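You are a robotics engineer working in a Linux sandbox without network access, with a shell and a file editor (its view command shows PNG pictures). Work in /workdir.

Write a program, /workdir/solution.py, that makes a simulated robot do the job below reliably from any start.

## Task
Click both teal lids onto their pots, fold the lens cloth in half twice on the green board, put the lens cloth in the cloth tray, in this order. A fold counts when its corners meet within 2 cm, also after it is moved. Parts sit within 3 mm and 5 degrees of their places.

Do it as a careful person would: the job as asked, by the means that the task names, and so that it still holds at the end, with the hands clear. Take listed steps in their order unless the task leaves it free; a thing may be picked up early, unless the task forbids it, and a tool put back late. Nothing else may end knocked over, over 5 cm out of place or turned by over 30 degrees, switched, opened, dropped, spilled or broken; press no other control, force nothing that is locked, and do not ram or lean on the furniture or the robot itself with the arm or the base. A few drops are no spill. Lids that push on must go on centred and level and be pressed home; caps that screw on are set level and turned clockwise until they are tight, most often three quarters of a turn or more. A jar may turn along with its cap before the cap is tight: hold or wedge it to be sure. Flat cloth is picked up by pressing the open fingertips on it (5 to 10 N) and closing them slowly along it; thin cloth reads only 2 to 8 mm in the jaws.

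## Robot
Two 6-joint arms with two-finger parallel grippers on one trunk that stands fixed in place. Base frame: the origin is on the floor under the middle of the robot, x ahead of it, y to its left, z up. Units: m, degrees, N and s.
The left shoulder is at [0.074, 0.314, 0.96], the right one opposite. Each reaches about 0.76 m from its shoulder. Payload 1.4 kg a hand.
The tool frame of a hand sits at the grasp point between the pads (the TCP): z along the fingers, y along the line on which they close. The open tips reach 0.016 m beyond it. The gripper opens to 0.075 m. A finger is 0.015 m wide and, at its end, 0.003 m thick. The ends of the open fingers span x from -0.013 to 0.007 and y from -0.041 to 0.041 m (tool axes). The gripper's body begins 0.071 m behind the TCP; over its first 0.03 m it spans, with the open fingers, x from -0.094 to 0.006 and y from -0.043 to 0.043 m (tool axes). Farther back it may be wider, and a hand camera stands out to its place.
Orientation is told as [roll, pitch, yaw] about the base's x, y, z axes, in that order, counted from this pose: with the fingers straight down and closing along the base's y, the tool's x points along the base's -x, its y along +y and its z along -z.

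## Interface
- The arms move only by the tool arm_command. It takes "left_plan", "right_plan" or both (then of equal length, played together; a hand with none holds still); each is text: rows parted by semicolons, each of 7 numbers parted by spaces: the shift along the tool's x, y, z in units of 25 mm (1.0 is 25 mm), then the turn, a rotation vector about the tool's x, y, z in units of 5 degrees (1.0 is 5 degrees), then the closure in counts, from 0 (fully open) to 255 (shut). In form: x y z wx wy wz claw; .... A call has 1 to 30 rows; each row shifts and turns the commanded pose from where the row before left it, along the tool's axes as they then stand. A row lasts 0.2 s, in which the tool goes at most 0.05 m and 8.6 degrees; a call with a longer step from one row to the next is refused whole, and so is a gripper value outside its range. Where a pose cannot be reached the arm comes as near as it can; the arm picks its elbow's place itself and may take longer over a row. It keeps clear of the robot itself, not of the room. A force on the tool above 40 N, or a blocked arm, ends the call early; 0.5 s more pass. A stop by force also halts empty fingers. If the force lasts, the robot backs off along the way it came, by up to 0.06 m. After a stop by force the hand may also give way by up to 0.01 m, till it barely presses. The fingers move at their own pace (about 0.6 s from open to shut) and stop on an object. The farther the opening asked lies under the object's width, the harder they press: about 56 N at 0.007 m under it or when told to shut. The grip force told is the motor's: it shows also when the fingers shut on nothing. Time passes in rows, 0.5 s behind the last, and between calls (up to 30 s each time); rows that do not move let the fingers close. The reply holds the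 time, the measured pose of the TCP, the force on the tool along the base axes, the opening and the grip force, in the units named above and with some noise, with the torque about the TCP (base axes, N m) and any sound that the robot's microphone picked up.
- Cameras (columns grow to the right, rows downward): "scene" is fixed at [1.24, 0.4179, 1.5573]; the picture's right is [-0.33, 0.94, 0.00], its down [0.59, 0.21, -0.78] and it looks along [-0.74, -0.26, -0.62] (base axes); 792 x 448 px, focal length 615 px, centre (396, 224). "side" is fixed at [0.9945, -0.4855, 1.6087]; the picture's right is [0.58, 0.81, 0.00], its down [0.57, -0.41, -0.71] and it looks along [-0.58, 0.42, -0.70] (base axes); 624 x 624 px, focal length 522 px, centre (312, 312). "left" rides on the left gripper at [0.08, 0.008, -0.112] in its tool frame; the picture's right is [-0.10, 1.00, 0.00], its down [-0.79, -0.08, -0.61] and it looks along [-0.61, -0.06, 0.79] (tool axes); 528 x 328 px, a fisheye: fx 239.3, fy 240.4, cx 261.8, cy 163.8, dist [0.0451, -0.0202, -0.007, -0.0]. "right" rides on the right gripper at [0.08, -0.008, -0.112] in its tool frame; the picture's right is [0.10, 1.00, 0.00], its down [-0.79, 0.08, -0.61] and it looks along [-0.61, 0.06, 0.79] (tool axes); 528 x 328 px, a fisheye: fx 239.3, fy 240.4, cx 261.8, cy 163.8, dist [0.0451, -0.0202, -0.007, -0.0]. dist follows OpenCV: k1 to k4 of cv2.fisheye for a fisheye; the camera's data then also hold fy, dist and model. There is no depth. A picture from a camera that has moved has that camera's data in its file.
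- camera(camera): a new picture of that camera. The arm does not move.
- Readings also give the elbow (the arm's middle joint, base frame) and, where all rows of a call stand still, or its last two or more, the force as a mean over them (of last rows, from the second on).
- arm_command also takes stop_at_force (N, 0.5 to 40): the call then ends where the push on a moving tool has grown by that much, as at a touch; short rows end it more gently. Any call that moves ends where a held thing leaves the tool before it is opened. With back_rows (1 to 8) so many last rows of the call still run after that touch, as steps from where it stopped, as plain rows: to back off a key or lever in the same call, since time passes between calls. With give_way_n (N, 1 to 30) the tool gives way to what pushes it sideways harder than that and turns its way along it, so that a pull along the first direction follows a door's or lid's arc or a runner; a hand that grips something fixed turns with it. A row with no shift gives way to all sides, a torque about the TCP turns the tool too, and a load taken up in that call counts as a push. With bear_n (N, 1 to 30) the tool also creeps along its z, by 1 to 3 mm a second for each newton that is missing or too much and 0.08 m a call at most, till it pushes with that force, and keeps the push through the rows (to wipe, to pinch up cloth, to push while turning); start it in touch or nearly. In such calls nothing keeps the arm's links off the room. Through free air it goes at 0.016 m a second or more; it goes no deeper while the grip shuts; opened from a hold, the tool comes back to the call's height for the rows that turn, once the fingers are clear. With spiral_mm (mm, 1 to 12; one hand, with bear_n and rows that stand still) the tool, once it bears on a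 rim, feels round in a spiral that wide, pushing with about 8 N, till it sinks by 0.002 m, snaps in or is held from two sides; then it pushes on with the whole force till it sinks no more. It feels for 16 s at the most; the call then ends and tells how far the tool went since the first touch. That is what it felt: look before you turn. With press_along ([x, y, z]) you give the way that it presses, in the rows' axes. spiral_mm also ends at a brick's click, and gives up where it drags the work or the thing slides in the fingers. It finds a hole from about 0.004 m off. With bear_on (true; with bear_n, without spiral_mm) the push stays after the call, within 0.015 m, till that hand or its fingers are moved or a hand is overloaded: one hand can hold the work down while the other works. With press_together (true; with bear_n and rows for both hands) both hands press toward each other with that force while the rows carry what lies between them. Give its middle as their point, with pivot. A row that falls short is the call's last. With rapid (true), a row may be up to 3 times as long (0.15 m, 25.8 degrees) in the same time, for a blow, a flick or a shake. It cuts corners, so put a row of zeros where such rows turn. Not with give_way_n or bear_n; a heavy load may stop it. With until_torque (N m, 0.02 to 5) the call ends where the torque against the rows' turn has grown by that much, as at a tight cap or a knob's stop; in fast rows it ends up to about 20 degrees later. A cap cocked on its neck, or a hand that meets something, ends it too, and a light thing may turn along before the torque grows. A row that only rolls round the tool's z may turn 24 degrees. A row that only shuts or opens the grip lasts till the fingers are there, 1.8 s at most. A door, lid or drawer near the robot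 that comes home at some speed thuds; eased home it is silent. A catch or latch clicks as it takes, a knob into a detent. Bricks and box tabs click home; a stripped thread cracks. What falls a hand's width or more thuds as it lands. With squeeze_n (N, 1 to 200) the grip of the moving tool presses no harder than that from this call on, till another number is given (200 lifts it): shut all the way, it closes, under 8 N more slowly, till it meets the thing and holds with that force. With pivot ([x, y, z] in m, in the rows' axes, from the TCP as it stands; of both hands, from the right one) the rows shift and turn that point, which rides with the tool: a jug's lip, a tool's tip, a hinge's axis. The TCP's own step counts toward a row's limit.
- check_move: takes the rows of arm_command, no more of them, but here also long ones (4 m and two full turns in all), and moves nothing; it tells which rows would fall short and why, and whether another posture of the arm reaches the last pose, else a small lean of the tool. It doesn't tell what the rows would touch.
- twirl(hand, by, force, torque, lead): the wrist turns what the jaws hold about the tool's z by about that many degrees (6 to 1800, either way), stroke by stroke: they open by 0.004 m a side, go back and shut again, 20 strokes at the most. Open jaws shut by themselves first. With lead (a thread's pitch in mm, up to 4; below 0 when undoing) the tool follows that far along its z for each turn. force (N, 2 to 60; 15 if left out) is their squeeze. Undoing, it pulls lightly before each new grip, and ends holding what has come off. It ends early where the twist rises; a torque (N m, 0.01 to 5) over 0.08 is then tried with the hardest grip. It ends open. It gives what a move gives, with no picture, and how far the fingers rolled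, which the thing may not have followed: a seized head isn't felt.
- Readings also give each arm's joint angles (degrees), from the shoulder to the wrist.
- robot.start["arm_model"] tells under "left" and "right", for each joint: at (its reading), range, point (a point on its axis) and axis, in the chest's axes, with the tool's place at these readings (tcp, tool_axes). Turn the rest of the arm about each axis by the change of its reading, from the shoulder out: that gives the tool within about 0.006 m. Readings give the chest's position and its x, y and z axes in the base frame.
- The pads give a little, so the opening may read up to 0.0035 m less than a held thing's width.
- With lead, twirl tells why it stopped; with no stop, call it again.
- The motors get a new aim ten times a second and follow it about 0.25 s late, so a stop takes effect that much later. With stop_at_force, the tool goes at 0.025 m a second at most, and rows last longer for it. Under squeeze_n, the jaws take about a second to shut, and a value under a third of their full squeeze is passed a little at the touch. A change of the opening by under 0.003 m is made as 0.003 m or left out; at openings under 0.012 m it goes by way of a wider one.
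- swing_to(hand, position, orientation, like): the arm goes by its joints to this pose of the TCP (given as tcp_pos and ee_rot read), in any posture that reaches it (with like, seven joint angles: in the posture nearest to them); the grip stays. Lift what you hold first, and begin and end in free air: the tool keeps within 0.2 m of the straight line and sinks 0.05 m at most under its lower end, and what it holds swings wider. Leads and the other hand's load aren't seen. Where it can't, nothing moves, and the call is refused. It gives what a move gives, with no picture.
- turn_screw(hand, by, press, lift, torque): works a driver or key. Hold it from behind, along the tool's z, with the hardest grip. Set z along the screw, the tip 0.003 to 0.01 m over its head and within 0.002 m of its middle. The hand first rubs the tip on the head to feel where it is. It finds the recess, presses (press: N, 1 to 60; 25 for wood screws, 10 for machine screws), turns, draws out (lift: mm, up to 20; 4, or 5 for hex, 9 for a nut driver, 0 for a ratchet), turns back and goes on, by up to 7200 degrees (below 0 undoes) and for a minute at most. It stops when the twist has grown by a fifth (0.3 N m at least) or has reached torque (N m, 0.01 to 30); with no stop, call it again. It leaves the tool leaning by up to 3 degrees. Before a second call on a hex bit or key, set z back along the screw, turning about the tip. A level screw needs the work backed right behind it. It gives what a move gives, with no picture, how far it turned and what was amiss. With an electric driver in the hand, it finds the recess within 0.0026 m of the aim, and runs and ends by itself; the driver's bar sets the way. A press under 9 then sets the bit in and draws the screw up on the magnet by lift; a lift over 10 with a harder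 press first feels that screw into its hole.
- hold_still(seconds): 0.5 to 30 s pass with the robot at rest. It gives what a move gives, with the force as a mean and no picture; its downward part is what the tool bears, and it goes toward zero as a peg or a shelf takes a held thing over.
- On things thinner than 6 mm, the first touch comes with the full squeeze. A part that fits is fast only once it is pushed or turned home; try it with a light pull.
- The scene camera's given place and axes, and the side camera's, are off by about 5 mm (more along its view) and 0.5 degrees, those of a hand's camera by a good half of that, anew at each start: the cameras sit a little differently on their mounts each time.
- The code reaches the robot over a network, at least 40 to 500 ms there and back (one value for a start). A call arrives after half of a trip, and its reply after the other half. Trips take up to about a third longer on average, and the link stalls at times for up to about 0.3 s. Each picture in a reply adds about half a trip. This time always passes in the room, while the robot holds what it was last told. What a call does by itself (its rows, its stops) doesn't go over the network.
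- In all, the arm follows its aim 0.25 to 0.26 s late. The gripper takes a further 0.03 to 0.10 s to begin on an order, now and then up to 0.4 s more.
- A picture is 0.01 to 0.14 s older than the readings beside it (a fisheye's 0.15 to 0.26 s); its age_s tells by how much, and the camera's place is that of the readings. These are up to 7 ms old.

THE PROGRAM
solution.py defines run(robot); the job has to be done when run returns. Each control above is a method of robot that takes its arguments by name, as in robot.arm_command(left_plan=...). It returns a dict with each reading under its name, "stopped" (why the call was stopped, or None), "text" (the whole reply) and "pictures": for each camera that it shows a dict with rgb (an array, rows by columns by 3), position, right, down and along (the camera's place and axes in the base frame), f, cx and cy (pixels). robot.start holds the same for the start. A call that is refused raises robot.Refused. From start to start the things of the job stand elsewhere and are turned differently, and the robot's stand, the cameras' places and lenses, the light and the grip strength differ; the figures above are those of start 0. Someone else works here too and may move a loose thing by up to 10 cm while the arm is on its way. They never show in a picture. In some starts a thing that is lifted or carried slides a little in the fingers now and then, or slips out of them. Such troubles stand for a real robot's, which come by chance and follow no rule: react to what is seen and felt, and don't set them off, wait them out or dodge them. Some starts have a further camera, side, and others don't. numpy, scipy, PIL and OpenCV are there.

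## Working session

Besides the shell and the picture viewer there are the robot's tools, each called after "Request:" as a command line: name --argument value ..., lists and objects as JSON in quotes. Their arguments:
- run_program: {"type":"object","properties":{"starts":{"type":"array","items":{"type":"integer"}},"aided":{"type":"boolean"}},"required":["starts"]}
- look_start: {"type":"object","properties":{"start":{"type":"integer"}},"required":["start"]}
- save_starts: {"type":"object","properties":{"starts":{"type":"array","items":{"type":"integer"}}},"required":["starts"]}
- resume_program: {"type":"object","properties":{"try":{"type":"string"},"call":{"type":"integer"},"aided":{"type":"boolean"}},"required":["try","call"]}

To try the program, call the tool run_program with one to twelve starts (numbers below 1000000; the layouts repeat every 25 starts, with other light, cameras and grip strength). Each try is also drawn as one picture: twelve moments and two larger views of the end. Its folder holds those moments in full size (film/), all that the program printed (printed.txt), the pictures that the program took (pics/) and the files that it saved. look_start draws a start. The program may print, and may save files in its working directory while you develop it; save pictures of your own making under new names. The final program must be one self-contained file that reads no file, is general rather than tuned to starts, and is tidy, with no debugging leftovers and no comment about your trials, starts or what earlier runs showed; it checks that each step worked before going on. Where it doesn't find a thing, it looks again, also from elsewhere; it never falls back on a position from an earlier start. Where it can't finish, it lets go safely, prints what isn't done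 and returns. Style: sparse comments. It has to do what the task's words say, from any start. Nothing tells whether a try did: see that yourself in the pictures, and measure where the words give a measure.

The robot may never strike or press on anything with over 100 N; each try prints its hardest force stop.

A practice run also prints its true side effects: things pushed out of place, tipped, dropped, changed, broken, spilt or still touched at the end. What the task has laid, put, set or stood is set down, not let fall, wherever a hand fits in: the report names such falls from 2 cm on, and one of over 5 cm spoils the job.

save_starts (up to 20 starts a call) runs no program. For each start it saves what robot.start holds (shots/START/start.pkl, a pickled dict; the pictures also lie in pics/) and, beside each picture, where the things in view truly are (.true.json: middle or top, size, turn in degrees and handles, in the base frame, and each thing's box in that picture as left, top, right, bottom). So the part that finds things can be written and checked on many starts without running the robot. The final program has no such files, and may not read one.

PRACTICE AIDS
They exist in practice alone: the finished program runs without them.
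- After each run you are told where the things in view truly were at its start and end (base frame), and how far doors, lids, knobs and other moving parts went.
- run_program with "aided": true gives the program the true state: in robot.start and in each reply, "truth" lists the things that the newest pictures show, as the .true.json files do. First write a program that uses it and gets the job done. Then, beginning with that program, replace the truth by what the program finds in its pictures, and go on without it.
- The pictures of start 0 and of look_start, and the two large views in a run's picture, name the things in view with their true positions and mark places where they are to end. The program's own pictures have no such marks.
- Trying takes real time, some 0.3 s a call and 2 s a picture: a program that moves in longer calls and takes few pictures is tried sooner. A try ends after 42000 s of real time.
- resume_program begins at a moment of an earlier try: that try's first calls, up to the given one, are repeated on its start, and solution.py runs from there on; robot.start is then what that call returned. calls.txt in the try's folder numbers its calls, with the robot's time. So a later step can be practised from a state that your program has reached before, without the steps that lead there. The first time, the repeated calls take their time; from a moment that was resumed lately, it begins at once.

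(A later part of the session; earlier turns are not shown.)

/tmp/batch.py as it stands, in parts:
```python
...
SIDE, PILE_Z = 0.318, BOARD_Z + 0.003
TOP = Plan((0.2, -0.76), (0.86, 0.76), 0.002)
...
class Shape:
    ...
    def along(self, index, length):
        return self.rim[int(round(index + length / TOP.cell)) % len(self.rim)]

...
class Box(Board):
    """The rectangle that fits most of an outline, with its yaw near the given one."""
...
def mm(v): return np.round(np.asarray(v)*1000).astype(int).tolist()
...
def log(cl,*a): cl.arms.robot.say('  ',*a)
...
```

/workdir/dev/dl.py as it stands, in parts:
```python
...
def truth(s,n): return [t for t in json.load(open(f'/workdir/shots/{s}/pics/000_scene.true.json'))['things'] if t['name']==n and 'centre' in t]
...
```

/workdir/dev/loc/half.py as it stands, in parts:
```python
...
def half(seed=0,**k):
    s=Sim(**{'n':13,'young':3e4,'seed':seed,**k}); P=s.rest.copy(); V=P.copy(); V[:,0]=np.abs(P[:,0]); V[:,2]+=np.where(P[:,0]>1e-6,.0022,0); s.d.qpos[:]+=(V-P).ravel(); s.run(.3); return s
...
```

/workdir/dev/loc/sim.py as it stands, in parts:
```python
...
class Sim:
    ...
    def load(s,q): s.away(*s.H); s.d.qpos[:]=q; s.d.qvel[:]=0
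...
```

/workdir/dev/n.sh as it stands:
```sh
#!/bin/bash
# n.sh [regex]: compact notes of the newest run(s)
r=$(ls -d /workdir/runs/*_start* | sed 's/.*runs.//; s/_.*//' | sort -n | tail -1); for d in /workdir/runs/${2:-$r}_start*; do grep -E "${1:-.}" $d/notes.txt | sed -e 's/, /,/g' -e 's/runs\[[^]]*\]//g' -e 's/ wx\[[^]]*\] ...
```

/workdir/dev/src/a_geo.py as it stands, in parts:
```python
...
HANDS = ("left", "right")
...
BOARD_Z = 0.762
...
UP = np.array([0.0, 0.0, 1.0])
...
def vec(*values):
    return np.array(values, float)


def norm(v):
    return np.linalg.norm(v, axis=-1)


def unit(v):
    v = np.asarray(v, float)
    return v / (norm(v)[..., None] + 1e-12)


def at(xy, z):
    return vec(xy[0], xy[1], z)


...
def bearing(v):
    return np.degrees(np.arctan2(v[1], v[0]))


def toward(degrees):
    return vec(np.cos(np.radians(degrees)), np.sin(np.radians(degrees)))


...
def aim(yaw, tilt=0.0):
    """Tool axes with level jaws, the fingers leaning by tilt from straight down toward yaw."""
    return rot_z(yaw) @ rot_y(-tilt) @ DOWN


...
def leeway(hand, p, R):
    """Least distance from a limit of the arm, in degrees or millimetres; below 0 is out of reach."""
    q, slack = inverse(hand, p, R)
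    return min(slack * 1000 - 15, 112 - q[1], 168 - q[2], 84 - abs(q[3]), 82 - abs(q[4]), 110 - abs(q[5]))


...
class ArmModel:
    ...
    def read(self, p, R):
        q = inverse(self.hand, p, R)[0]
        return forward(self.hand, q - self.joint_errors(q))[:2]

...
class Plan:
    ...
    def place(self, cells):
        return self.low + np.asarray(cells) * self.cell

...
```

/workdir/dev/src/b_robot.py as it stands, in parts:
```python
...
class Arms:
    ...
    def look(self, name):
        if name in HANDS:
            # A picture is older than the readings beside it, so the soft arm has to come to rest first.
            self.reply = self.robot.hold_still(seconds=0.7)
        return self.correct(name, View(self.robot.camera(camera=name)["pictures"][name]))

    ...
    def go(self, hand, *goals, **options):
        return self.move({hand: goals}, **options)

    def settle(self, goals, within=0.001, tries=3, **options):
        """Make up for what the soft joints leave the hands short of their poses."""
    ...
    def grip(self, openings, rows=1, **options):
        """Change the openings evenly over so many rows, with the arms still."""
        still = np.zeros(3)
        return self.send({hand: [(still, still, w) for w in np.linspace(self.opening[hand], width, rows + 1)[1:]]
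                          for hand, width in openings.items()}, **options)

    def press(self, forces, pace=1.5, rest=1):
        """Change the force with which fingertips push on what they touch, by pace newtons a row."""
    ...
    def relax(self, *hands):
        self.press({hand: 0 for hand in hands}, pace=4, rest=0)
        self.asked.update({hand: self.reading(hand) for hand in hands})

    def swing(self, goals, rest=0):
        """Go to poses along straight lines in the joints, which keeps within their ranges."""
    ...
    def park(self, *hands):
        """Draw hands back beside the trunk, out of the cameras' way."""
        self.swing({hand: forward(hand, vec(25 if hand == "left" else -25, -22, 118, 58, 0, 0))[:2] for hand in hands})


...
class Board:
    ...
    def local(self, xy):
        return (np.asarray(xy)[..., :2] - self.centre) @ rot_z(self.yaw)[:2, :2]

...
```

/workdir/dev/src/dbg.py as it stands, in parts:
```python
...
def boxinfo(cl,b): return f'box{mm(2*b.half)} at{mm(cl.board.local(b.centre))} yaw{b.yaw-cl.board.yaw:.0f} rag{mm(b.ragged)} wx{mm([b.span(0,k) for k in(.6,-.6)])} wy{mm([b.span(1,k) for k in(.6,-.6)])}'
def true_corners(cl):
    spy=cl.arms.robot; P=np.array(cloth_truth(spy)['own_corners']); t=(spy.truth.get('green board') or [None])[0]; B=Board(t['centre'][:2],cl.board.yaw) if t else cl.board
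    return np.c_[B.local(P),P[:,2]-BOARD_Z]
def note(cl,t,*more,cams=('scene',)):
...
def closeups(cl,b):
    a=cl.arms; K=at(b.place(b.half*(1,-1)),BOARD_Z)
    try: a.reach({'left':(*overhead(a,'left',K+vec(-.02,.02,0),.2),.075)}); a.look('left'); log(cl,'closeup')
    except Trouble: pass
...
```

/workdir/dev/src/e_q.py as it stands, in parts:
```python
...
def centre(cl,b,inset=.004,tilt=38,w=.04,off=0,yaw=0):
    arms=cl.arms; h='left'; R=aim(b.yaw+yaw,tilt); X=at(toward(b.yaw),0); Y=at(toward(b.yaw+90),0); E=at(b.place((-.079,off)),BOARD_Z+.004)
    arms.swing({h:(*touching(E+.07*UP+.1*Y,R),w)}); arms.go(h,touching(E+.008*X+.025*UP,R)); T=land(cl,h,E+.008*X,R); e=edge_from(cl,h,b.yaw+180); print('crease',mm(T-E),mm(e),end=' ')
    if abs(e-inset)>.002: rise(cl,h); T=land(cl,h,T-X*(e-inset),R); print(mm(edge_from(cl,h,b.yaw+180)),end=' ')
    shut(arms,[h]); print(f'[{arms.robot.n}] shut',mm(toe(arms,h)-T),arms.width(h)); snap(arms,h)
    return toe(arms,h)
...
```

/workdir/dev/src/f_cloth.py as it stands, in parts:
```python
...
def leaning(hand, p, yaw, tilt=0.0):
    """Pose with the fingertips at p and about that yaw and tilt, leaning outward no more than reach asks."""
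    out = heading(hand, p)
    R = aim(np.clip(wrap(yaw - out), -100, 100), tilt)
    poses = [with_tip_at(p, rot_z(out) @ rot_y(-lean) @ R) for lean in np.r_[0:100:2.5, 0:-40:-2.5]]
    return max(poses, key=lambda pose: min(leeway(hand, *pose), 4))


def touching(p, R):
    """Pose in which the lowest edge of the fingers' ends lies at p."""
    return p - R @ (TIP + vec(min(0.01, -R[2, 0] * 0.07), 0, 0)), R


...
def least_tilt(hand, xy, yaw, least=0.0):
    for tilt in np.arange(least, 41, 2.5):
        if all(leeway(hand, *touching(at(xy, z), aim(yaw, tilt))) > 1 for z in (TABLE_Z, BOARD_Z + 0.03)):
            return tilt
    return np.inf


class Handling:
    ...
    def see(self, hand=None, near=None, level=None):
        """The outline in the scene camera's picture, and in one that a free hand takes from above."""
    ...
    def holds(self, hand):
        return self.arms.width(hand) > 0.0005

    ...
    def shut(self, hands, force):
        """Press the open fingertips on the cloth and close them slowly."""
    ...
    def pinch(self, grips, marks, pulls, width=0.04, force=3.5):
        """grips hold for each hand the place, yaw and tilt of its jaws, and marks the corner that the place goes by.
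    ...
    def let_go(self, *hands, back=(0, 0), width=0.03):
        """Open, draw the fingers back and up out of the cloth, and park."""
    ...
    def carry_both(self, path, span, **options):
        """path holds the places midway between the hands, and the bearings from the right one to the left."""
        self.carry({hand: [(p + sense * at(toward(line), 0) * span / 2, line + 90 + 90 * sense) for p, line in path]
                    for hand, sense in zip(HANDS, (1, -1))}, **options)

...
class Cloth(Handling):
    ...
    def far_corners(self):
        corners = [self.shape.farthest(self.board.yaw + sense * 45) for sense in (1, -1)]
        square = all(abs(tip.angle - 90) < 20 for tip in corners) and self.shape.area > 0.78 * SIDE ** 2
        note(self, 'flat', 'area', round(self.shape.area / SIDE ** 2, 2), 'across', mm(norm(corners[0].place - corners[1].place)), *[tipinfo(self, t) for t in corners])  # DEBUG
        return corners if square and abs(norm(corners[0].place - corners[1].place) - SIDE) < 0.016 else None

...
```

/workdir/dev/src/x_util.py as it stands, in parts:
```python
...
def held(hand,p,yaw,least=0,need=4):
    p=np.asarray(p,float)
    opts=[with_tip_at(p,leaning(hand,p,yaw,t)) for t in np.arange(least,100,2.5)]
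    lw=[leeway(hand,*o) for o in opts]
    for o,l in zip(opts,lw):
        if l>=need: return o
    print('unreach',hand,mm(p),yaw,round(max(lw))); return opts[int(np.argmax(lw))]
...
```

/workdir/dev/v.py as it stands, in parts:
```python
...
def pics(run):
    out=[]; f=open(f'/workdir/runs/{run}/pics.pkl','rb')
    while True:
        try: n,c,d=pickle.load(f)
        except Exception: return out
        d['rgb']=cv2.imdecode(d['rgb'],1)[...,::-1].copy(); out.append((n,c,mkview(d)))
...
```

```bash
cd /workdir/runs/153_start108; ls pics | wc -l; ls pics | grep png | tail -32 | tr '\n' ' '; python3 - <<'EOF'
import glob,cv2,numpy as np
fs=sorted(f for f in glob.glob('pics/*.png'))
sel=fs[-34:-18]
ims=[]
for f in sel:
    im=cv2.imread(f); im=cv2.resize(im,(400,240)); cv2.putText(im,f[5:-4],(4,16),0,.55,(0,0,255),2); ims.append(im)
cv2.imwrite('/workdir/dev/s1.png',np.vstack([np.hstack(ims[i:i+4]) for i in range(0,16,4)]))
EOF
```

```text
144
216_scene.png 220_right.png 227_left.png 229_right.png 242_scene.png 246_scene.png 250_left.png 267_scene.png 270_scene.png 274_right.png 277_scene.png 281_right.png 287_scene.png 291_left.png 293_scene.png 294_scene.png 298_left.png 317_scene.png 321_left.png 328_scene.png 329_side.png 333_right.png 337_right.png 341_right.png 345_right.png 349_scene.png 350_side.png 354_left.png 358_left.png 362_left.png 366_left.png 370_left.png 
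```

View /workdir/dev/s1.png

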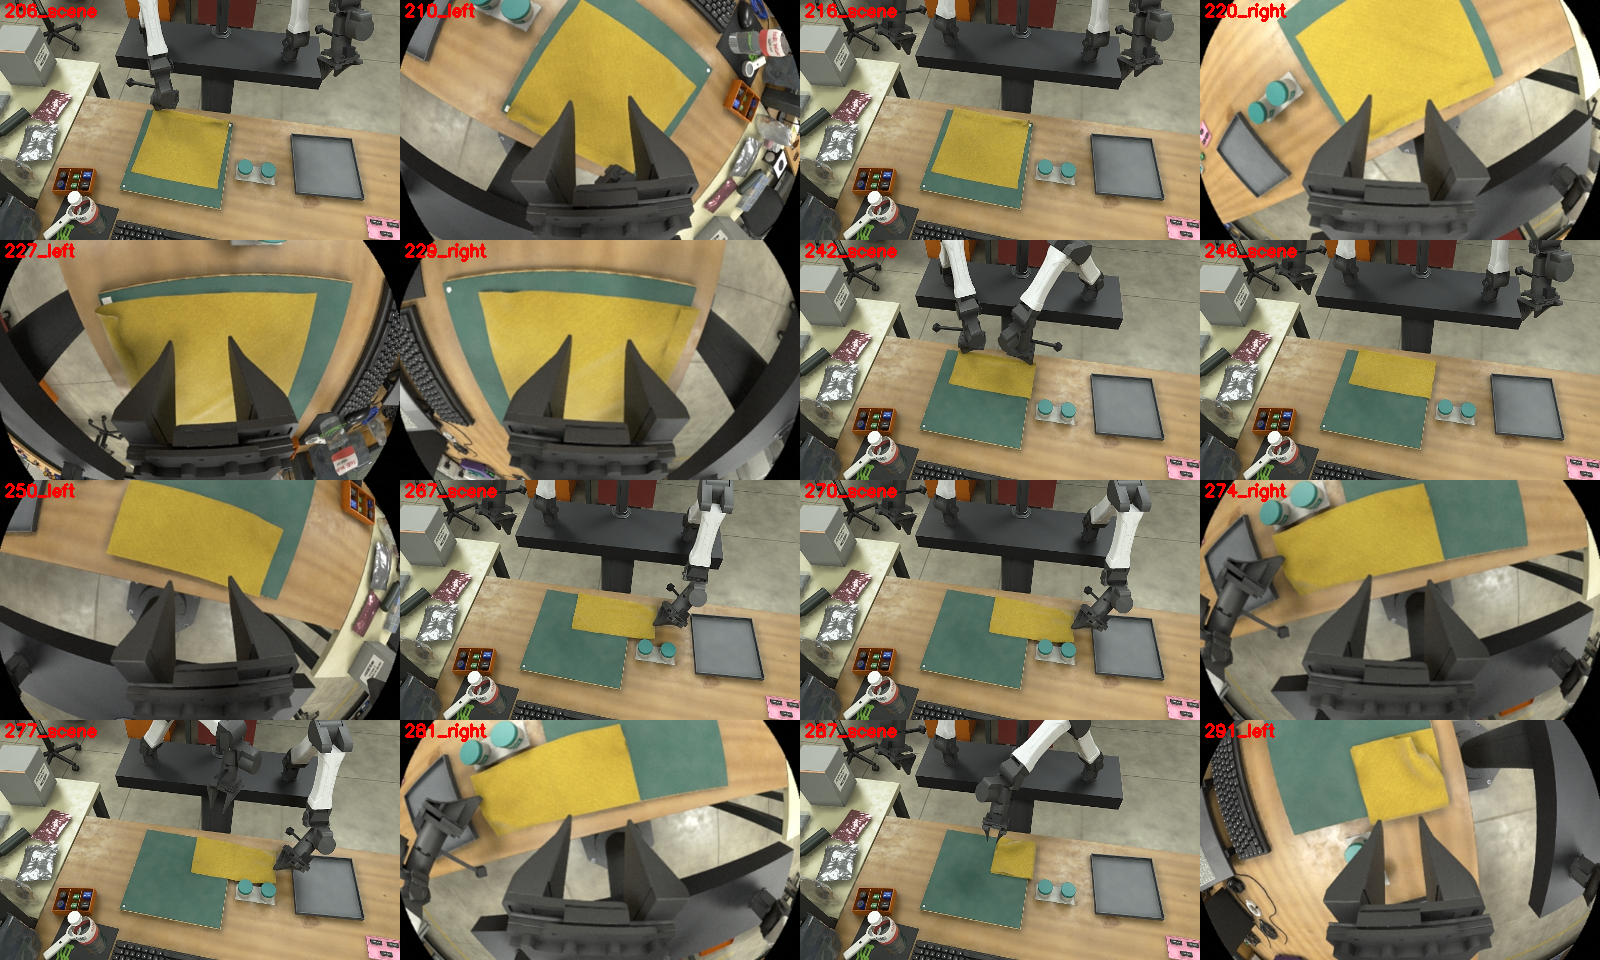

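```bash
cd /workdir/runs/153_start108; python3 - <<'EOF'
import glob,cv2,numpy as np
ims=[]
for f in ('294_scene','298_left','317_scene','321_left'):
    im=cv2.imread(f'pics/{f}.png'); im=cv2.resize(im,(600,360)); cv2.putText(im,f,(4,16),0,.55,(0,0,255),2); ims.append(im)
cv2.imwrite('/workdir/dev/s1.png',np.vstack([np.hstack(ims[i:i+2]) for i in range(0,4,2)]))
EOF
sed -n '296,322p' calls.txt | tr '\n' ';'
```

```text
296 499.2 s arm_command;297 500.7 s hold_still;298 500.9 s camera;299 501.4 s check_move;300 503.8 s arm_command;301 505.3 s hold_still;302 505.5 s camera;303 506.1 s check_move;304 509.4 s arm_command;305 510.9 s hold_still;306 511.2 s camera;307 511.6 s check_move;308 514.0 s arm_command;309 515.4 s hold_still;310 515.7 s camera;311 520.5 s arm_command;312 521.5 s arm_command;313 521.8 s camera;314 522.2 s camera;315 522.7 s check_move;316 527.7 s arm_command;317 529.1 s hold_still;318 529.4 s camera;319 529.9 s check_move;320 531.8 s arm_command;321 533.3 s hold_still;322 533.6 s camera;
```

View /workdir/dev/s1.png

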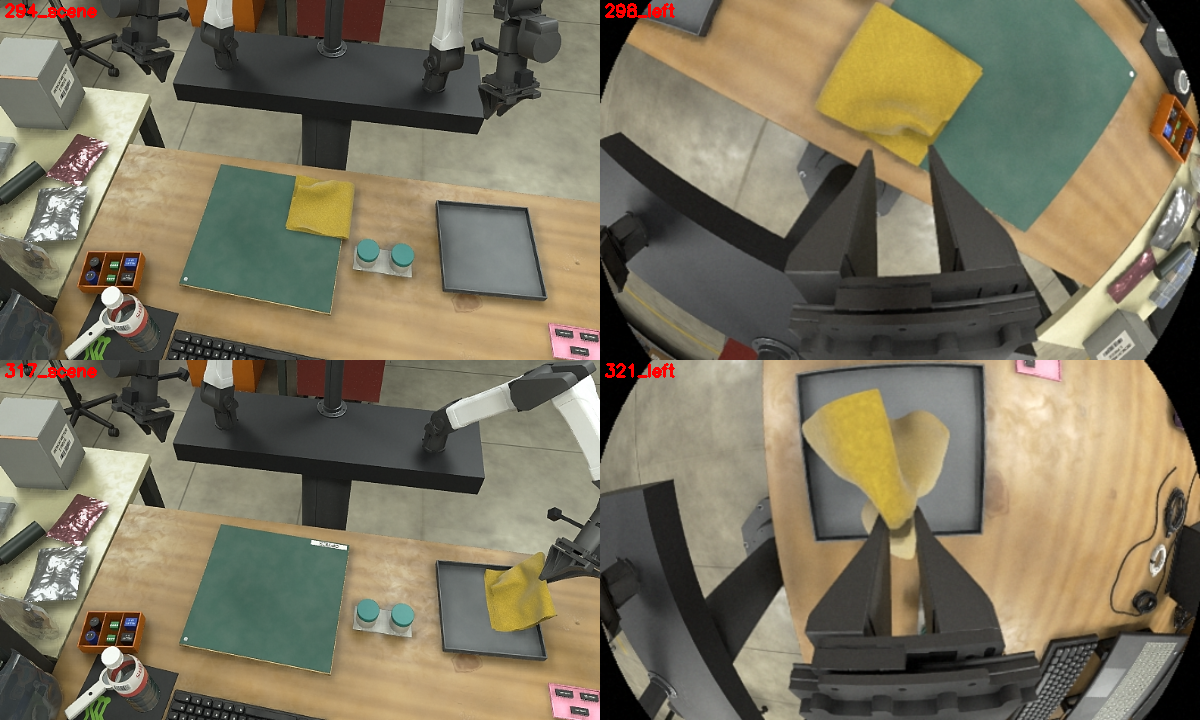

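```bash
cd /workdir/dev; cat > t60.py <<'EOF'
import sys,pickle,glob; sys.path.insert(0,'/workdir')
exec(open('/workdir/dev/src/a_geo.py').read()+open('/workdir/dev/src/b_robot.py').read()+open('/workdir/dev/src/c_lids.py').read()+open('/workdir/dev/src/d_see.py').read()+open('/workdir/dev/src/f_cloth.py').read())
def lean_of(h,p,yaw,tilt=0):
    P,R=leaning(h,p,yaw,tilt); return round(np.degrees(np.arccos(-R[2,2]))),round(leeway(h,P,R))
for k in range(25):
    m,f,c,y=pickle.load(open(f'cal/{k}.pkl','rb')); B=Board(c,y)
    xc=max(-.011,.335+.135-c[0]); yc=np.clip(-.07-c[1],-.09,.09)
    F=Board(B.place((xc,yc-.08)),y+90)
    o=[]
    for d,z in((.2,.17),(0,.01)):
        o.append([lean_of(h,at(F.place((d,s*.135)),BOARD_Z+z),y) for h,s in(('left',1),('right',-1))])
    p2=[[round(leeway(h,*touching(at(B.place((xc,yc+s*.06)),BOARD_Z),aim(y-90*s,t)))) for t in(25,32,40)] for h,s in(('left',1),('right',-1))]
    pr=[round(leeway('right',*touching(at(B.place((-.03,-.135)),BOARD_Z),aim(y-90,t)))) for t in(0,20)]
    print(k,np.round(c,2),round(y),'lay',o,'pinch2',p2,'pinch1 r',pr)
EOF
python3 t60.py | sed 's/, /,/g'
```

```text
0 [ 0.49 -0.01] -2 lay [[(0,7),(50,14)],[(10,14),(23,13)]] pinch2 [[31,47,47],[43,41,39]] pinch1 r [1,-8]
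1 [ 0.52 -0.06] -2 lay [[(2,7),(55,8)],[(13,6),(28,5)]] pinch2 [[5,20,36],[41,40,38]] pinch1 r [9,0]
2 [0.53 0.05] 2 lay [[(0,5),(63,8)],[(13,13),(35,5)]] pinch2 [[13,29,45],[32,38,37]] pinch1 r [0,-7]
3 [ 0.47 -0.09] -1 lay [[(0,8),(48,8)],[(10,13),(23,15)]] pinch2 [[38,50,48],[41,39,37]] pinch1 r [13,4]
4 [ 0.47 -0.11] 5 lay [[(0,9),(48,13)],[(13,14),(23,6)]] pinch2 [[47,56,50],[35,33,30]] pinch1 r [23,14]
5 [ 0.45 -0.08] 5 lay [[(0,8),(48,10)],[(13,14),(23,5)]] pinch2 [[46,55,50],[35,33,30]] pinch1 r [18,10]
6 [ 0.5  -0.12] 1 lay [[(0,6),(50,6)],[(13,12),(25,8)]] pinch2 [[27,45,48],[39,37,35]] pinch1 r [20,12]
7 [ 0.57 -0.14] -3 lay [[(8,6),(70,8)],[(23,14),(43,11)]] pinch2 [[-50,-36,-22],[7,16,25]] pinch1 r [19,12]
8 [ 0.51 -0.08] -2 lay [[(2,8),(55,13)],[(13,9),(28,10)]] pinch2 [[10,25,41],[42,40,38]] pinch1 r [12,4]
9 [ 0.52 -0.13] 0 lay [[(2,7),(55,5)],[(15,10),(30,8)]] pinch2 [[4,20,38],[39,37,35]] pinch1 r [20,12]
10 [0.5  0.04] -4 lay [[(0,7),(52,9)],[(8,14),(23,4)]] pinch2 [[30,44,46],[47,45,44]] pinch1 r [-6,-14]
11 [ 0.51 -0.16] -3 lay [[(2,8),(52,5)],[(13,9),(28,14)]] pinch2 [[6,21,37],[43,41,39]] pinch1 r [22,14]
12 [ 0.51 -0.07] -6 lay [[(2,7),(55,11)],[(10,7),(25,7)]] pinch2 [[0,13,27],[46,45,44]] pinch1 r [5,-3]
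13 [ 0.51 -0.16] -5 lay [[(2,7),(55,8)],[(13,11),(28,10)]] pinch2 [[0,13,28],[44,43,41]] pinch1 r [20,11]
14 [ 0.47 -0.08] 4 lay [[(0,8),(48,10)],[(13,14),(23,6)]] pinch2 [[46,55,50],[36,34,31]] pinch1 r [18,9]
15 [ 0.56 -0.13] 0 lay [[(5,5),(65,7)],[(20,6),(40,10)]] pinch2 [[-32,-16,0],[15,23,30]] pinch1 r [20,13]
16 [ 0.47 -0.11] 1 lay [[(0,8),(48,9)],[(10,10),(23,12)]] pinch2 [[42,52,48],[39,37,35]] pinch1 r [19,11]
17 [ 0.57 -0.2 ] -6 lay [[(13,6),(68,12)],[(28,10),(40,11)]] pinch2 [[-80,-67,-53],[16,25,33]] pinch1 r [22,15]
18 [ 0.5  -0.02] -3 lay [[(0,6),(50,8)],[(10,12),(23,8)]] pinch2 [[23,38,46],[44,42,40]] pinch1 r [2,-6]
19 [ 0.46 -0.13] -4 lay [[(0,7),(48,5)],[(8,6),(20,7)]] pinch2 [[28,43,46],[45,43,42]] pinch1 r [16,7]
20 [ 0.52 -0.06] -5 lay [[(2,7),(55,8)],[(13,13),(28,12)]] pinch2 [[0,14,28],[44,44,42]] pinch1 r [6,-2]
21 [ 0.54 -0.19] -4 lay [[(8,8),(60,13)],[(23,13),(32,7)]] pinch2 [[-41,-27,-11],[36,37,36]] pinch1 r [24,16]
22 [ 0.5  -0.14] 1 lay [[(0,6),(50,7)],[(13,11),(25,8)]] pinch2 [[29,47,48],[39,37,34]] pinch1 r [24,16]
23 [ 0.43 -0.14] 1 lay [[(0,8),(48,9)],[(10,11),(23,12)]] pinch2 [[42,52,48],[40,38,35]] pinch1 r [23,13]
24 [ 0.54 -0.19] -1 lay [[(5,4),(58,12)],[(23,6),(32,5)]] pinch2 [[-31,-14,5],[34,32,30]] pinch1 r [28,21]
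```

```bash
cd /workdir/dev; cat > src/g_j.py <<'EOF'

def corners_now(cl):
    cl.arms.look('scene'); return str(mm(true_corners(cl))).replace(' ','')
def reheld(cl):
    cl.held={h:0. for h in HANDS if cl.arms.opening[h]==0 and cl.holds(h)}
    cl.arms.look('scene'); t=cl.arms.robot.truth.get('teal lid',[]); cl.pots=[vec(*l['centre'][:2]) for l in t]
class J(Cloth):
    tilts={}
    def pose(self, hand, p, pull):
        return leaning(hand, p, pull + self.held[hand], self.tilts.get(hand,0))
    def trail_to(self, end, length, span):
        height=length+.03
        way=lambda t,z:(at(end.place((1.3*height*(1-t),0)),BOARD_Z+z),end.yaw+90)
        self.carry_both([way(0,height)],span,rest=3)
        note(self,'hung','span',mm(span),mm(self.span()))
        self.carry_both([way(t,height+(.01-height)*t) for t in(.25,.5,.75,1)],span,rest=1)
    def halve(self):
        B=self.board
        shape, corners, middles = self.see("right"), self.far_corners(), {}
        self.arms.park("right")
        corners = dict(zip(HANDS, corners))
        for (hand, tip), sense in zip(corners.items(), (1, -1)):
            rim = [shape.along(tip.index, sense * length) for length in np.arange(0.1, 0.3, TOP.cell)]
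            middles[hand] = min(rim, key=lambda p: abs(norm(p - tip.place) - SIDE / 2))
        line = middles["left"] - middles["right"]
        way = bearing(line)
        self.pinch({hand: (middles[hand] - sense * 0.023 * unit(line), way-180, least_tilt(hand,middles[hand] - sense * 0.023 * unit(line),way-180,15)) for hand, sense in zip(HANDS, (1, -1))}, {hand: tip.place for hand, tip in corners.items()},
                   {"left": way + 180, "right": way}, 0.045, 7)
        span=self.span()+.008
        xc=max(-.011,.335+.135-B.centre[0]); yc=np.clip(-.07-B.centre[1],-.09,.09)
        end=Board(B.place((xc,yc-.08)),B.yaw+90)
        mid=(self.arms.tip('left')+self.arms.tip('right'))/2
        self.carry_both([(mid+.04*UP,way),(mid+.18*UP,way)],span)
        top=at(end.place((.22,0)),BOARD_Z+.19)
        self.carry_both([((mid+.18*UP)*(1-t)+top*t,way+t*(B.yaw+180-way)) for t in(.25,.5,.75,1)],span)
        self.trail_to(end,.14,span)
        self.let_go(*HANDS, back=-0.04 * toward(end.yaw), width=0.018)
    def quarter(self,force=10,tilt=35,inset=(.02,.02)):
        B=self.board; a=self.arms
        box=Box(self.see('right',level=PILE_Z).rim,B.yaw); a.park('right')
        log(self,'strip',boxinfo(self,box),corners_now(self))
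        grips={h:(box.place((0,s*(box.half[1]-i))),box.yaw-90*s,tilt) for h,s,i in zip(HANDS,(1,-1),inset)}
        self.pinch(grips,{h:vec(9,9) for h in HANDS},{'left':box.yaw-90,'right':box.yaw+90},.045,force)
        self.tilts={h:tilt for h in HANDS}
        span=self.span()+.006; mid=(a.tip('left')+a.tip('right'))/2
        self.carry_both([(mid+.04*UP,box.yaw+90)],span); log(self,'tent',corners_now(self))
        self.carry_both([(mid+.17*UP,box.yaw+90)],span); log(self,'up',corners_now(self))
        end=Board(B.place((max(.335-B.centre[0],-.15),B.local(box.centre)[1])),B.yaw)
        self.trail_to(end,.14,span)
        note(self,'laid')
        self.let_go(*HANDS, back=-0.04 * toward(end.yaw), width=0.018); self.tilts={}
        box = Box(self.see('left', level=PILE_Z).rim, self.board.yaw)
        note(self, 'quarter', boxinfo(self, box)); closeups(self, box)
EOF
./x 'cl=J(arms,board); reheld(cl); guarded(lambda:(cl.halve(),cl.quarter()))' g_j.py
```

```text
built
```

Request:
resume_program --try "149_start8" --call 211 --aided true

```text
start 8: the program ran to its end; ended at 404 s after 73 calls; force stops 0; side effects: none; picture: runs/154_start8/film.png
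truly, at the start (base frame, m): lens pad holder middle [0.548, 0.194, 0.774], turned -89.0 degrees; teal lid middle [0.439, 0.269, 0.756], turned -108.0 degrees; teal lid middle [0.451, 0.156, 0.756], turned -110.0 degrees; lens cloth middle [0.478, -0.4, 0.774], its own corners [[0.576, -0.399, 0.757], [0.509, -0.465, 0.751], [0.507, -0.44, 0.76], [0.416, -0.283, 0.751]], 27% lying open; green board top [0.514, -0.088, 0.762], turned -92.0 degrees; cloth tray top [0.478, 0.444, 0.754], turned -87.0 degrees; cloth tray middle [0.478, 0.444, 0.76], turned -87.0 degrees; green board middle [0.514, -0.088, 0.756], turned -92.0 degrees
truly, at the end (base frame, m): lens pad holder middle [0.547, 0.194, 0.774], turned -90.0 degrees; teal lid middle [0.547, 0.234, 0.797], turned -111.0 degrees; teal lid middle [0.547, 0.154, 0.797], turned -166.0 degrees; lens cloth middle [0.454, -0.125, 0.773], its own corners [[0.519, -0.022, 0.763], [0.473, -0.15, 0.763], [0.551, -0.17, 0.763], [0.519, -0.014, 0.763]], 33% lying open; green board top [0.514, -0.088, 0.762], turned -92.0 degrees; cloth tray top [0.478, 0.444, 0.754], turned -87.0 degrees; green board middle [0.514, -0.088, 0.756], turned -92.0 degrees; relay middle [0.649, -0.396, 0.765], turned -82.0 degrees; relay middle [0.685, -0.391, 0.765], turned -82.0 degrees; terminal block middle [0.657, -0.438, 0.76], turned -82.0 degrees; open parts tray middle [0.675, -0.435, 0.767], turned -82.0 degrees; antistatic bag middle [0.38, -0.66, 0.761], turned -100.0 degrees; terminal block middle [0.689, -0.433, 0.76], turned -82.0 degrees; capacitor middle [0.664, -0.479, 0.77], turned -82.0 degrees; water bottle middle [0.798, -0.312, 0.864], turned -125.0 degrees; capacitor middle [0.697, -0.475, 0.77], turned -82.0 degrees
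```

```bash
cd /workdir/dev; C=330 ./n.sh
```

```text
[6] flat area 0.99 across 319 tip[121,144] a95  c0:4 tip[123,-175] a79  c3:7 [[120,141],[-185,153],[-172,-154],[121,-168]] open 0.95 top 19
[22] pinch l yaw -92 tilt 15.0 shift [-2,-2] off [0,0,6] w 0.0022
[22] pinch r yaw -92 tilt 15.0 shift [0,6] off [-1,1,5] w 0.0022
[26] hung span 268 265 [[-162,161],[-166,161],[147,137],[149,166]] open 0.11 top 186 l:w0.0022 r:w0.0022
[27] STOP out of reach in row 2 (row 2: the arm would meet the other arm; short by 0.016 m and 0.0 d [0.0022,0.0022]
[28] STOP out of reach in row 1 (row 1: the arm would meet the other arm; short by 0.018 m and 0.0 d [0.0022,0.0022]
[29] STOP out of reach in row 2 (row 2: the arm would meet the other arm; short by 0.013 m and 0.0 d [0.0022,0.0022]
[40] strip box[321,161] at[-10,2] yaw-1 rag3 [[-161,77,2],[-169,83,1],[146,76,1],[150,76,2]]
[53] pinch l yaw -93 tilt 35 shift [0,0] off [-2,-1,5] w 0.0019
[53] pinch r yaw 87 tilt 35 shift [0,0] off [1,3,6] w 0.0019
[55] tent [[-125,82,1],[-154,73,1],[137,65,1],[122,73,1]]
[57] up [[-13,74,45],[-88,-56,1],[30,-40,1],[13,80,42]]
[59] hung span 112 108 [[84,70],[-39,-62],[29,-48],[109,78]] open 0.12 top 185 l:w0.0019 r:w0.0019
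[61] laid GAP 163 rel[[1,67],[-41,-62],[36,-82],[3,77]] open 0.29 top 56 l:w0.0019 r:w0.0019
[69] quarter box[160,209] at[-76,-24] yaw1 rag21 GAP 159 rel[[1,67],[-40,-63],[39,-80],[1,75]] open 0.33 top 37
[73] closeup
```

```bash
cd /workdir/dev; cat v.py | head -40; python3 - <<'EOF'
import pickle
f=open('/workdir/runs/154_start8/pics.pkl','rb')
try:
    while 1: n,c,d=pickle.load(f); print(n,c,end='; ')
except EOFError: pass
EOF
python3 v.py raw 3 530 154_8:26,39,44,46,55,57,59,61,69
```

```text
import os; os.environ.setdefault('MODS','a_geo b_robot c_lids d_see f_cloth')
exec(open('/workdir/dev/dl.py').read())
def pics(run):
    out=[]; f=open(f'/workdir/runs/{run}/pics.pkl','rb')
    while True:
        try: n,c,d=pickle.load(f)
        except Exception: return out
        d['rgb']=cv2.imdecode(d['rgb'],1)[...,::-1].copy(); out.append((n,c,mkview(d)))
def logs(run): return {d['n']:d for d in map(json.loads,open(f'/workdir/runs/{run}/log.jsonl'))}
def boardof(run): return Board(*pickle.load(open(f'/workdir/runs/{run}/board.pkl','rb')))
def rn(a): r,s=a.split('_'); return f'{int(r):03}_start{s}'
if __name__=='__main__':
    # v.py mode cols size RUN_START:n,n,a-b ...   mode: raw | top (cloth map from above) | crop
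    mode,cols,S=sys.argv[1],int(sys.argv[2]),int(sys.argv[3]); ims=[]
    for a in sys.argv[4:]:
        run,ns=a.split(':'); run=rn(run); L=logs(run); B=boardof(run); P=pics(run); want=[]
        for t in ns.split(','):
            if '-' in t: lo,hi=map(int,t.split('-')); want+=[p for p in P if lo<=p[0]<=hi]
            else: want.append([p for p in P if p[0]<=int(t)][-1])
        for n,c,v in want:
            T=[t for t in L[n]['truth'] if t['name']=='lens cloth']; W=float(os.environ.get('W',.5))
            if mode=='raw': im=cv2.resize(v.rgb,None,fx=S/v.width,fy=S/v.width,interpolation=cv2.INTER_AREA)
            elif mode=='top':
                m=T[0]['centre'][:2] if T else B.centre; im,px=topimg(v,m,W/2,z=.762,cell=W/S)
                try:
                    Sh=Shape([cloth_map(v,B)]); cv2.polylines(im,[px(Sh.rim)],True,(0,0,255),1)
                    for t in Sh.tips(): cv2.circle(im,tuple(px(t.place).tolist()),2,(255,255,255),-1)
                except Trouble: pass
                for j,p in enumerate(T[0]['own_corners'] if T else []): w=tuple(px(p).tolist()); cv2.circle(im,w,3,(255,0,0),1); cv2.putText(im,str(j),w,0,.45,(255,0,0),1)
            else:
                cc=np.array(T[0]['centre'])+vec(0,0,.01); u=v.pixel(cc); k=S/(W*v.focal[0]/norm(cc-v.p))
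                if c in HANDS: u=v.pixel(v.tool[0]+v.tool[1]@TIP); k=S/float(os.environ.get("PX",400))
                o=vec(S/2,S*.42); im=cv2.warpAffine(v.rgb,np.c_[k*np.eye(2),o-k*u],(S,int(S*.8)),flags=cv2.INTER_CUBIC)
                for j,p in enumerate(T[0]['own_corners']): w=tuple(np.round((v.pixel(p)-u)*k+o).astype(int).tolist()); cv2.circle(im,w,3,(255,0,0),1); cv2.putText(im,str(j),w,0,.45,(255,0,0),1)
            ims.append(label(im,f'{run[1:].replace("start","")} {n} {c}'))
    grid(ims,min(cols,len(ims)),'/workdir/dev/s1.png')
1 scene; 2 scene; 6 right; 10 left; 12 right; 26 scene; 34 scene; 38 right; 40 scene; 43 left; 45 right; 55 scene; 57 scene; 59 scene; 61 scene; 65 scene; 69 left; 73 left; 
```

View /workdir/dev/s1.png

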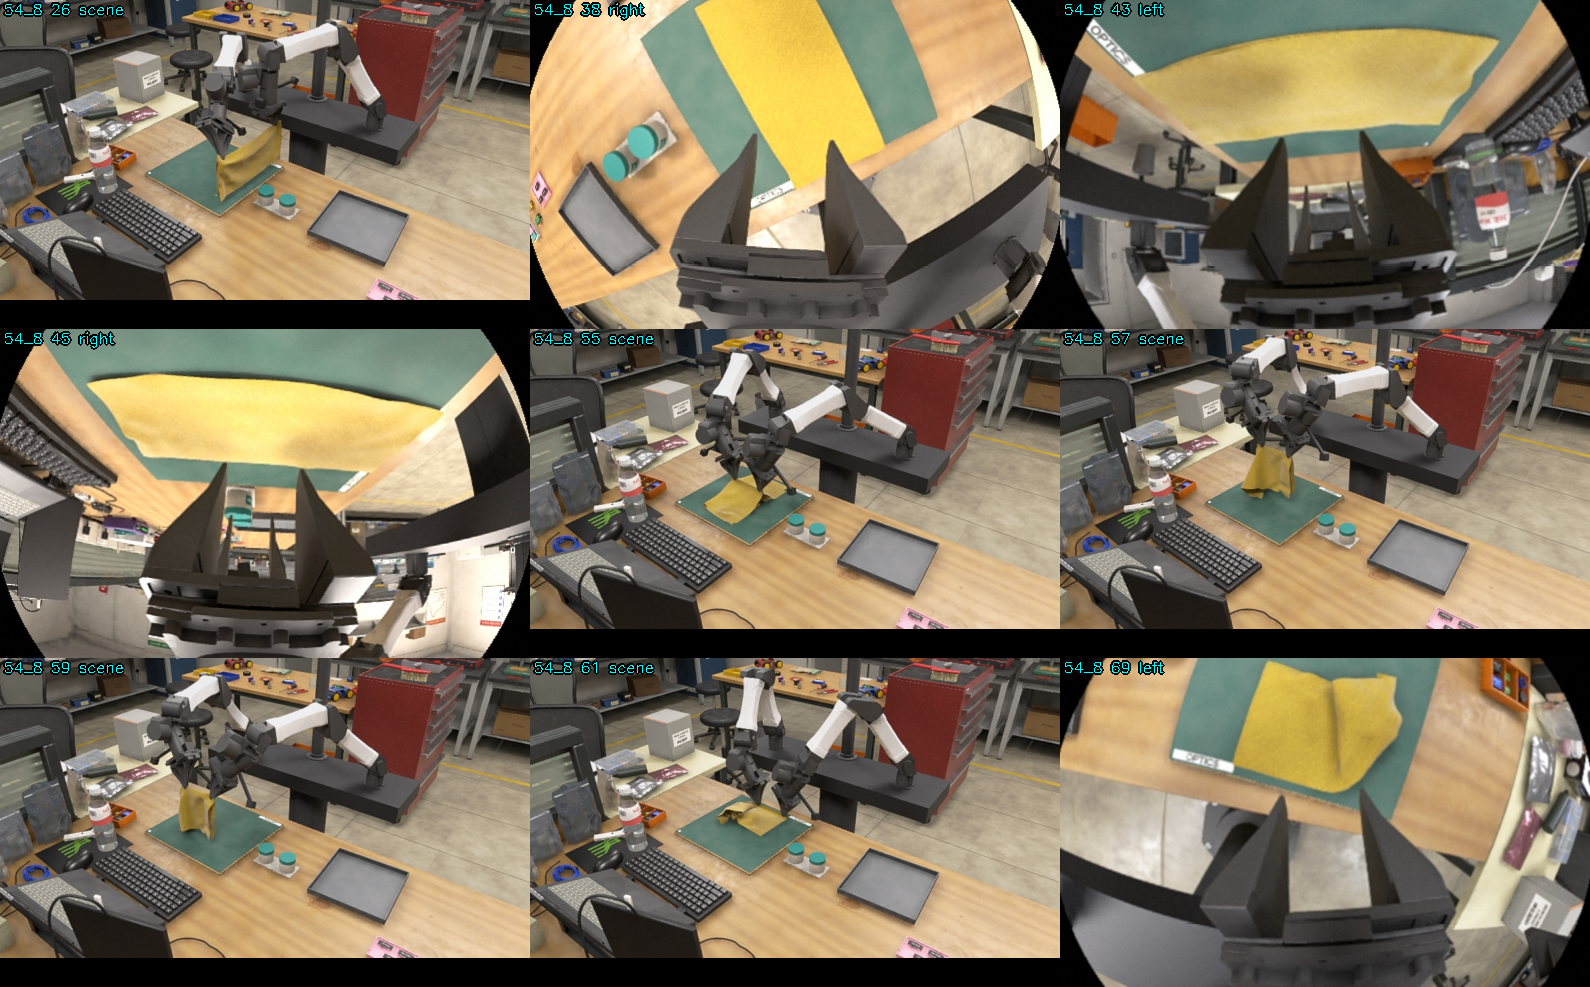

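```bash
cd /workdir/dev; cat >> src/g_j.py <<'EOF'
def variant(options):
    f='/workdir/dev/variant.txt'; k=int(open(f).read()) if _os.path.exists(f) else 0; open(f,'w').write(str(k+1)); return options[k%len(options)]
def nip(cl,h,xy,yaw,tilt,width,force,rise=.04,rows=5):
    a=cl.arms; ab=lambda r: touching(at(xy,BOARD_Z+r),aim(yaw,tilt))
    a.swing({h:(*ab(.08),width)}); a.go(h,ab(.018),step=.03,rest=1); a.settle({h:ab(.015)},.0015,2); a.go(h,ab(.003),step=.008)
    cl.shut([h],force); a.go(h,ab(rise),step=.012,rest=1); return ab
def nips(cl,opts):
    a=cl.arms; B=cl.board
    box=Box(cl.see('right',level=PILE_Z).rim,B.yaw); a.park('right'); log(cl,corners_now(cl))
    for x,force,inset,tilt,width in opts:
        ab=nip(cl,'left',box.place((x,box.half[1]-inset)),box.yaw-90,tilt,width,force); a.look('left')
        log(cl,(x,force,inset,tilt,width),'w',a.width('left'),corners_now(cl))
        a.go('left',ab(.006),step=.012); a.press({'left':-3*UP}); a.grip({'left':width},5); a.relax('left'); a.go('left',ab(.06)); log(cl,'   after',corners_now(cl))
EOF
echo 0 > variant.txt; ./x 'cl=J(arms,board); reheld(cl); guarded(lambda:nips(cl,variant([[(0,16,.012,35,.045),(-.05,24,.012,35,.045)],[(0,10,.006,35,.06),(-.05,16,.006,35,.065)],[(0,16,.012,22,.03),(-.05,10,.012,22,.06)]])))' g_j.py
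```

```text
built
```

Request:
resume_program --try "154_start8" --call 251 --aided true

```text
start 8: the program ran to its end; ended at 428 s after 43 calls; force stops 0; side effects: none; picture: runs/155_start8/film.png
truly, at the start (base frame, m): lens pad holder middle [0.548, 0.194, 0.774], turned -89.0 degrees; teal lid middle [0.439, 0.269, 0.756], turned -108.0 degrees; teal lid middle [0.451, 0.156, 0.756], turned -110.0 degrees; lens cloth middle [0.478, -0.4, 0.774], its own corners [[0.576, -0.399, 0.757], [0.509, -0.465, 0.751], [0.507, -0.44, 0.76], [0.416, -0.283, 0.751]], 27% lying open; green board top [0.514, -0.088, 0.762], turned -92.0 degrees; cloth tray top [0.478, 0.444, 0.754], turned -87.0 degrees; cloth tray middle [0.478, 0.444, 0.76], turned -87.0 degrees; green board middle [0.514, -0.088, 0.756], turned -92.0 degrees
truly, at the end (base frame, m): lens pad holder middle [0.547, 0.194, 0.774], turned -90.0 degrees; teal lid middle [0.547, 0.234, 0.797], turned -111.0 degrees; teal lid middle [0.547, 0.154, 0.797], turned -166.0 degrees; lens cloth middle [0.506, -0.072, 0.765], its own corners [[0.412, 0.036, 0.763], [0.348, 0.001, 0.763], [0.663, -0.018, 0.763], [0.646, -0.002, 0.763]], 50% lying open; green board top [0.514, -0.088, 0.762], turned -92.0 degrees; cloth tray top [0.478, 0.444, 0.754], turned -87.0 degrees; green board middle [0.514, -0.088, 0.756], turned -92.0 degrees; antistatic bag middle [0.38, -0.66, 0.761], turned -100.0 degrees; cordless keyboard middle [0.845, -0.075, 0.764], turned -92.0 degrees; antistatic bag middle [0.55, -0.635, 0.77], turned -78.0 degrees; relay middle [0.649, -0.396, 0.765], turned -82.0 degrees; relay middle [0.685, -0.391, 0.765], turned -82.0 degrees; terminal block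 middle [0.657, -0.438, 0.76], turned -82.0 degrees
```

Request:
resume_program --try "154_start8" --call 251 --aided true

```text
start 8: the program ran to its end; ended at 421 s after 42 calls; force stops 0; side effects: none; picture: runs/156_start8/film.png
truly, at the start (base frame, m): lens pad holder middle [0.548, 0.194, 0.774], turned -89.0 degrees; teal lid middle [0.439, 0.269, 0.756], turned -108.0 degrees; teal lid middle [0.451, 0.156, 0.756], turned -110.0 degrees; lens cloth middle [0.478, -0.4, 0.774], its own corners [[0.576, -0.399, 0.757], [0.509, -0.465, 0.751], [0.507, -0.44, 0.76], [0.416, -0.283, 0.751]], 27% lying open; green board top [0.514, -0.088, 0.762], turned -92.0 degrees; cloth tray top [0.478, 0.444, 0.754], turned -87.0 degrees; cloth tray middle [0.478, 0.444, 0.76], turned -87.0 degrees; green board middle [0.514, -0.088, 0.756], turned -92.0 degrees
truly, at the end (base frame, m): lens pad holder middle [0.547, 0.194, 0.774], turned -90.0 degrees; teal lid middle [0.547, 0.234, 0.797], turned -111.0 degrees; teal lid middle [0.547, 0.154, 0.797], turned -166.0 degrees; lens cloth middle [0.502, -0.066, 0.765], its own corners [[0.4, 0.038, 0.763], [0.348, 0.001, 0.763], [0.663, -0.018, 0.763], [0.627, 0.027, 0.763]], 51% lying open; green board top [0.514, -0.088, 0.762], turned -92.0 degrees; cloth tray top [0.478, 0.444, 0.754], turned -87.0 degrees; green board middle [0.514, -0.088, 0.756], turned -92.0 degrees; antistatic bag middle [0.38, -0.66, 0.761], turned -100.0 degrees; cordless keyboard middle [0.845, -0.075, 0.764], turned -92.0 degrees; antistatic bag middle [0.55, -0.635, 0.77], turned -78.0 degrees; relay middle [0.649, -0.396, 0.765], turned -82.0 degrees; terminal block middle [0.657, -0.438, 0.76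], turned -82.0 degrees
```

Request:
resume_program --try "154_start8" --call 251 --aided true

```text
start 8: the program ran to its end; ended at 426 s after 44 calls; force stops 0; side effects: none; picture: runs/157_start8/film.png
truly, at the start (base frame, m): lens pad holder middle [0.548, 0.194, 0.774], turned -89.0 degrees; teal lid middle [0.439, 0.269, 0.756], turned -108.0 degrees; teal lid middle [0.451, 0.156, 0.756], turned -110.0 degrees; lens cloth middle [0.478, -0.4, 0.774], its own corners [[0.576, -0.399, 0.757], [0.509, -0.465, 0.751], [0.507, -0.44, 0.76], [0.416, -0.283, 0.751]], 27% lying open; green board top [0.514, -0.088, 0.762], turned -92.0 degrees; cloth tray top [0.478, 0.444, 0.754], turned -87.0 degrees; cloth tray middle [0.478, 0.444, 0.76], turned -87.0 degrees; green board middle [0.514, -0.088, 0.756], turned -92.0 degrees
truly, at the end (base frame, m): lens pad holder middle [0.547, 0.194, 0.774], turned -90.0 degrees; teal lid middle [0.547, 0.234, 0.797], turned -111.0 degrees; teal lid middle [0.547, 0.154, 0.797], turned -166.0 degrees; lens cloth middle [0.5, -0.068, 0.766], its own corners [[0.39, 0.033, 0.763], [0.348, 0.001, 0.763], [0.663, -0.018, 0.763], [0.622, 0.024, 0.763]], 50% lying open; green board top [0.514, -0.088, 0.762], turned -92.0 degrees; cloth tray top [0.478, 0.444, 0.754], turned -87.0 degrees; green board middle [0.514, -0.088, 0.756], turned -92.0 degrees; antistatic bag middle [0.38, -0.66, 0.761], turned -100.0 degrees; cordless keyboard middle [0.845, -0.075, 0.764], turned -92.0 degrees; antistatic bag middle [0.55, -0.635, 0.77], turned -78.0 degrees; relay middle [0.649, -0.396, 0.765], turned -82.0 degrees; relay middle [0.685, -0.391, 0.765], turned -82.0 degrees; terminal block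 middle [0.657, -0.438, 0.76], turned -82.0 degrees; water bottle middle [0.798, -0.312, 0.864], turned -125.0 degrees
```

```bash
cd /workdir/dev; for r in 155 156 157; do C=200 ./n.sh . $r; done
```

```text
[8] [[-161,77,2],[-169,83,1],[146,76,1],[150,76,2]]
[20] (0,16,0.012,35,0.045) w 0.0019 [[-125,109,1],[-169,83,1],[146,76,1],[129,91,1]]
[26] after [[-125,111,1],[-169,83,1],[146,76,1],[129,91,1]]
[37] (-0.05,24,0.012,35,0.045) w 0.0022 [[-81,120,1],[-169,83,1],[146,76,1],[129,91,1]]
[43] after [[-107,120,1],[-169,83,1],[146,76,1],[129,91,1]]
[8] [[-161,77,2],[-169,83,1],[146,76,1],[150,76,2]]
[19] (0,10,0.006,35,0.06) w 0.0029 [[-119,111,1],[-169,83,1],[146,76,1],[113,104,1]]
[25] after [[-127,108,1],[-169,83,1],[146,76,1],[130,97,1]]
[36] (-0.05,16,0.006,35,0.065) w 0.0026 [[-76,119,1],[-169,83,1],[146,76,1],[108,119,1]]
[42] after [[-119,122,1],[-169,83,1],[146,76,1],[109,119,1]]
[8] [[-161,77,2],[-169,83,1],[146,76,1],[150,76,2]]
[20] (0,16,0.012,22,0.03) w 0.0019 [[-132,106,1],[-169,83,1],[146,76,1],[132,91,1]]
[26] after [[-132,106,1],[-169,83,1],[146,76,1],[136,89,1]]
[38] (-0.05,10,0.012,22,0.06) w 0.0029 [[-91,119,16],[-169,83,1],[146,76,1],[105,116,1]]
[44] after [[-128,116,1],[-169,83,1],[146,76,1],[104,116,1]]
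```

```bash
cd /workdir/dev; cat >> src/g_j.py <<'EOF'
def arch(cl,inset,rises,width,shift=0):
    a=cl.arms; B=cl.board
    box=Box(cl.see('right',level=PILE_Z).rim,B.yaw); log(cl,corners_now(cl))
    ab=nip(cl,'right',box.place((0,inset-box.half[1])),box.yaw+90,35,width,8,.02)
    a.swing({'left':(*touching(at(box.place((0,box.half[1]+.05)),BOARD_Z+.05),aim(box.yaw-90,35)),.075)})
    for r in rises:
        p,R=ab(r); a.go('right',(p+shift*r*at(toward(box.yaw+90),0),R),step=.015,rest=1); a.look('left'); log(cl,r,corners_now(cl))
EOF
echo 0 > variant.txt; ./x 'cl=J(arms,board); reheld(cl); guarded(lambda:arch(cl,*variant([(.01,(.04,.07,.10),.06),(.02,(.04,.07,.10),.07,-.3)])))' g_j.py
```

```text
built
```

Request:
resume_program --try "154_start8" --call 251 --aided true

```text
start 8: the program ran to its end; ended at 399 s after 29 calls; force stops 0; side effects: optics cloth is still touched; picture: runs/158_start8/film.png
truly, at the start (base frame, m): lens pad holder middle [0.548, 0.194, 0.774], turned -89.0 degrees; teal lid middle [0.439, 0.269, 0.756], turned -108.0 degrees; teal lid middle [0.451, 0.156, 0.756], turned -110.0 degrees; lens cloth middle [0.478, -0.4, 0.774], its own corners [[0.576, -0.399, 0.757], [0.509, -0.465, 0.751], [0.507, -0.44, 0.76], [0.416, -0.283, 0.751]], 27% lying open; green board top [0.514, -0.088, 0.762], turned -92.0 degrees; cloth tray top [0.478, 0.444, 0.754], turned -87.0 degrees; cloth tray middle [0.478, 0.444, 0.76], turned -87.0 degrees; green board middle [0.514, -0.088, 0.756], turned -92.0 degrees
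truly, at the end (base frame, m): lens pad holder middle [0.547, 0.194, 0.774], turned -90.0 degrees; teal lid middle [0.547, 0.234, 0.797], turned -111.0 degrees; teal lid middle [0.547, 0.154, 0.797], turned -166.0 degrees; lens cloth middle [0.501, -0.114, 0.8], its own corners [[0.399, -0.063, 0.764], [0.377, -0.058, 0.763], [0.613, -0.07, 0.763], [0.6, -0.074, 0.767]], 30% lying open; green board top [0.514, -0.088, 0.762], turned -92.0 degrees; cloth tray top [0.478, 0.444, 0.754], turned -87.0 degrees; green board middle [0.514, -0.088, 0.756], turned -92.0 degrees; relay middle [0.649, -0.396, 0.765], turned -82.0 degrees; relay middle [0.685, -0.391, 0.765], turned -82.0 degrees; water bottle middle [0.798, -0.312, 0.864], turned -125.0 degrees; terminal block middle [0.657, -0.438, 0.76], turned -82.0 degrees; open parts tray middle [0.675, -0.435, 0.767], turned -82.0 degrees; bottle cap middle [0.798, -0.312, 0.971], turned -125.0 degrees; terminal block middle [0.689, -0.433, 0.76], turned -82.0 degrees; cordless keyboard middle [0.845, -0.075, 0.764], turned -92.0 degrees; capacitor middle [0.664, -0.479, 0.77], turned -82.0 degrees
```

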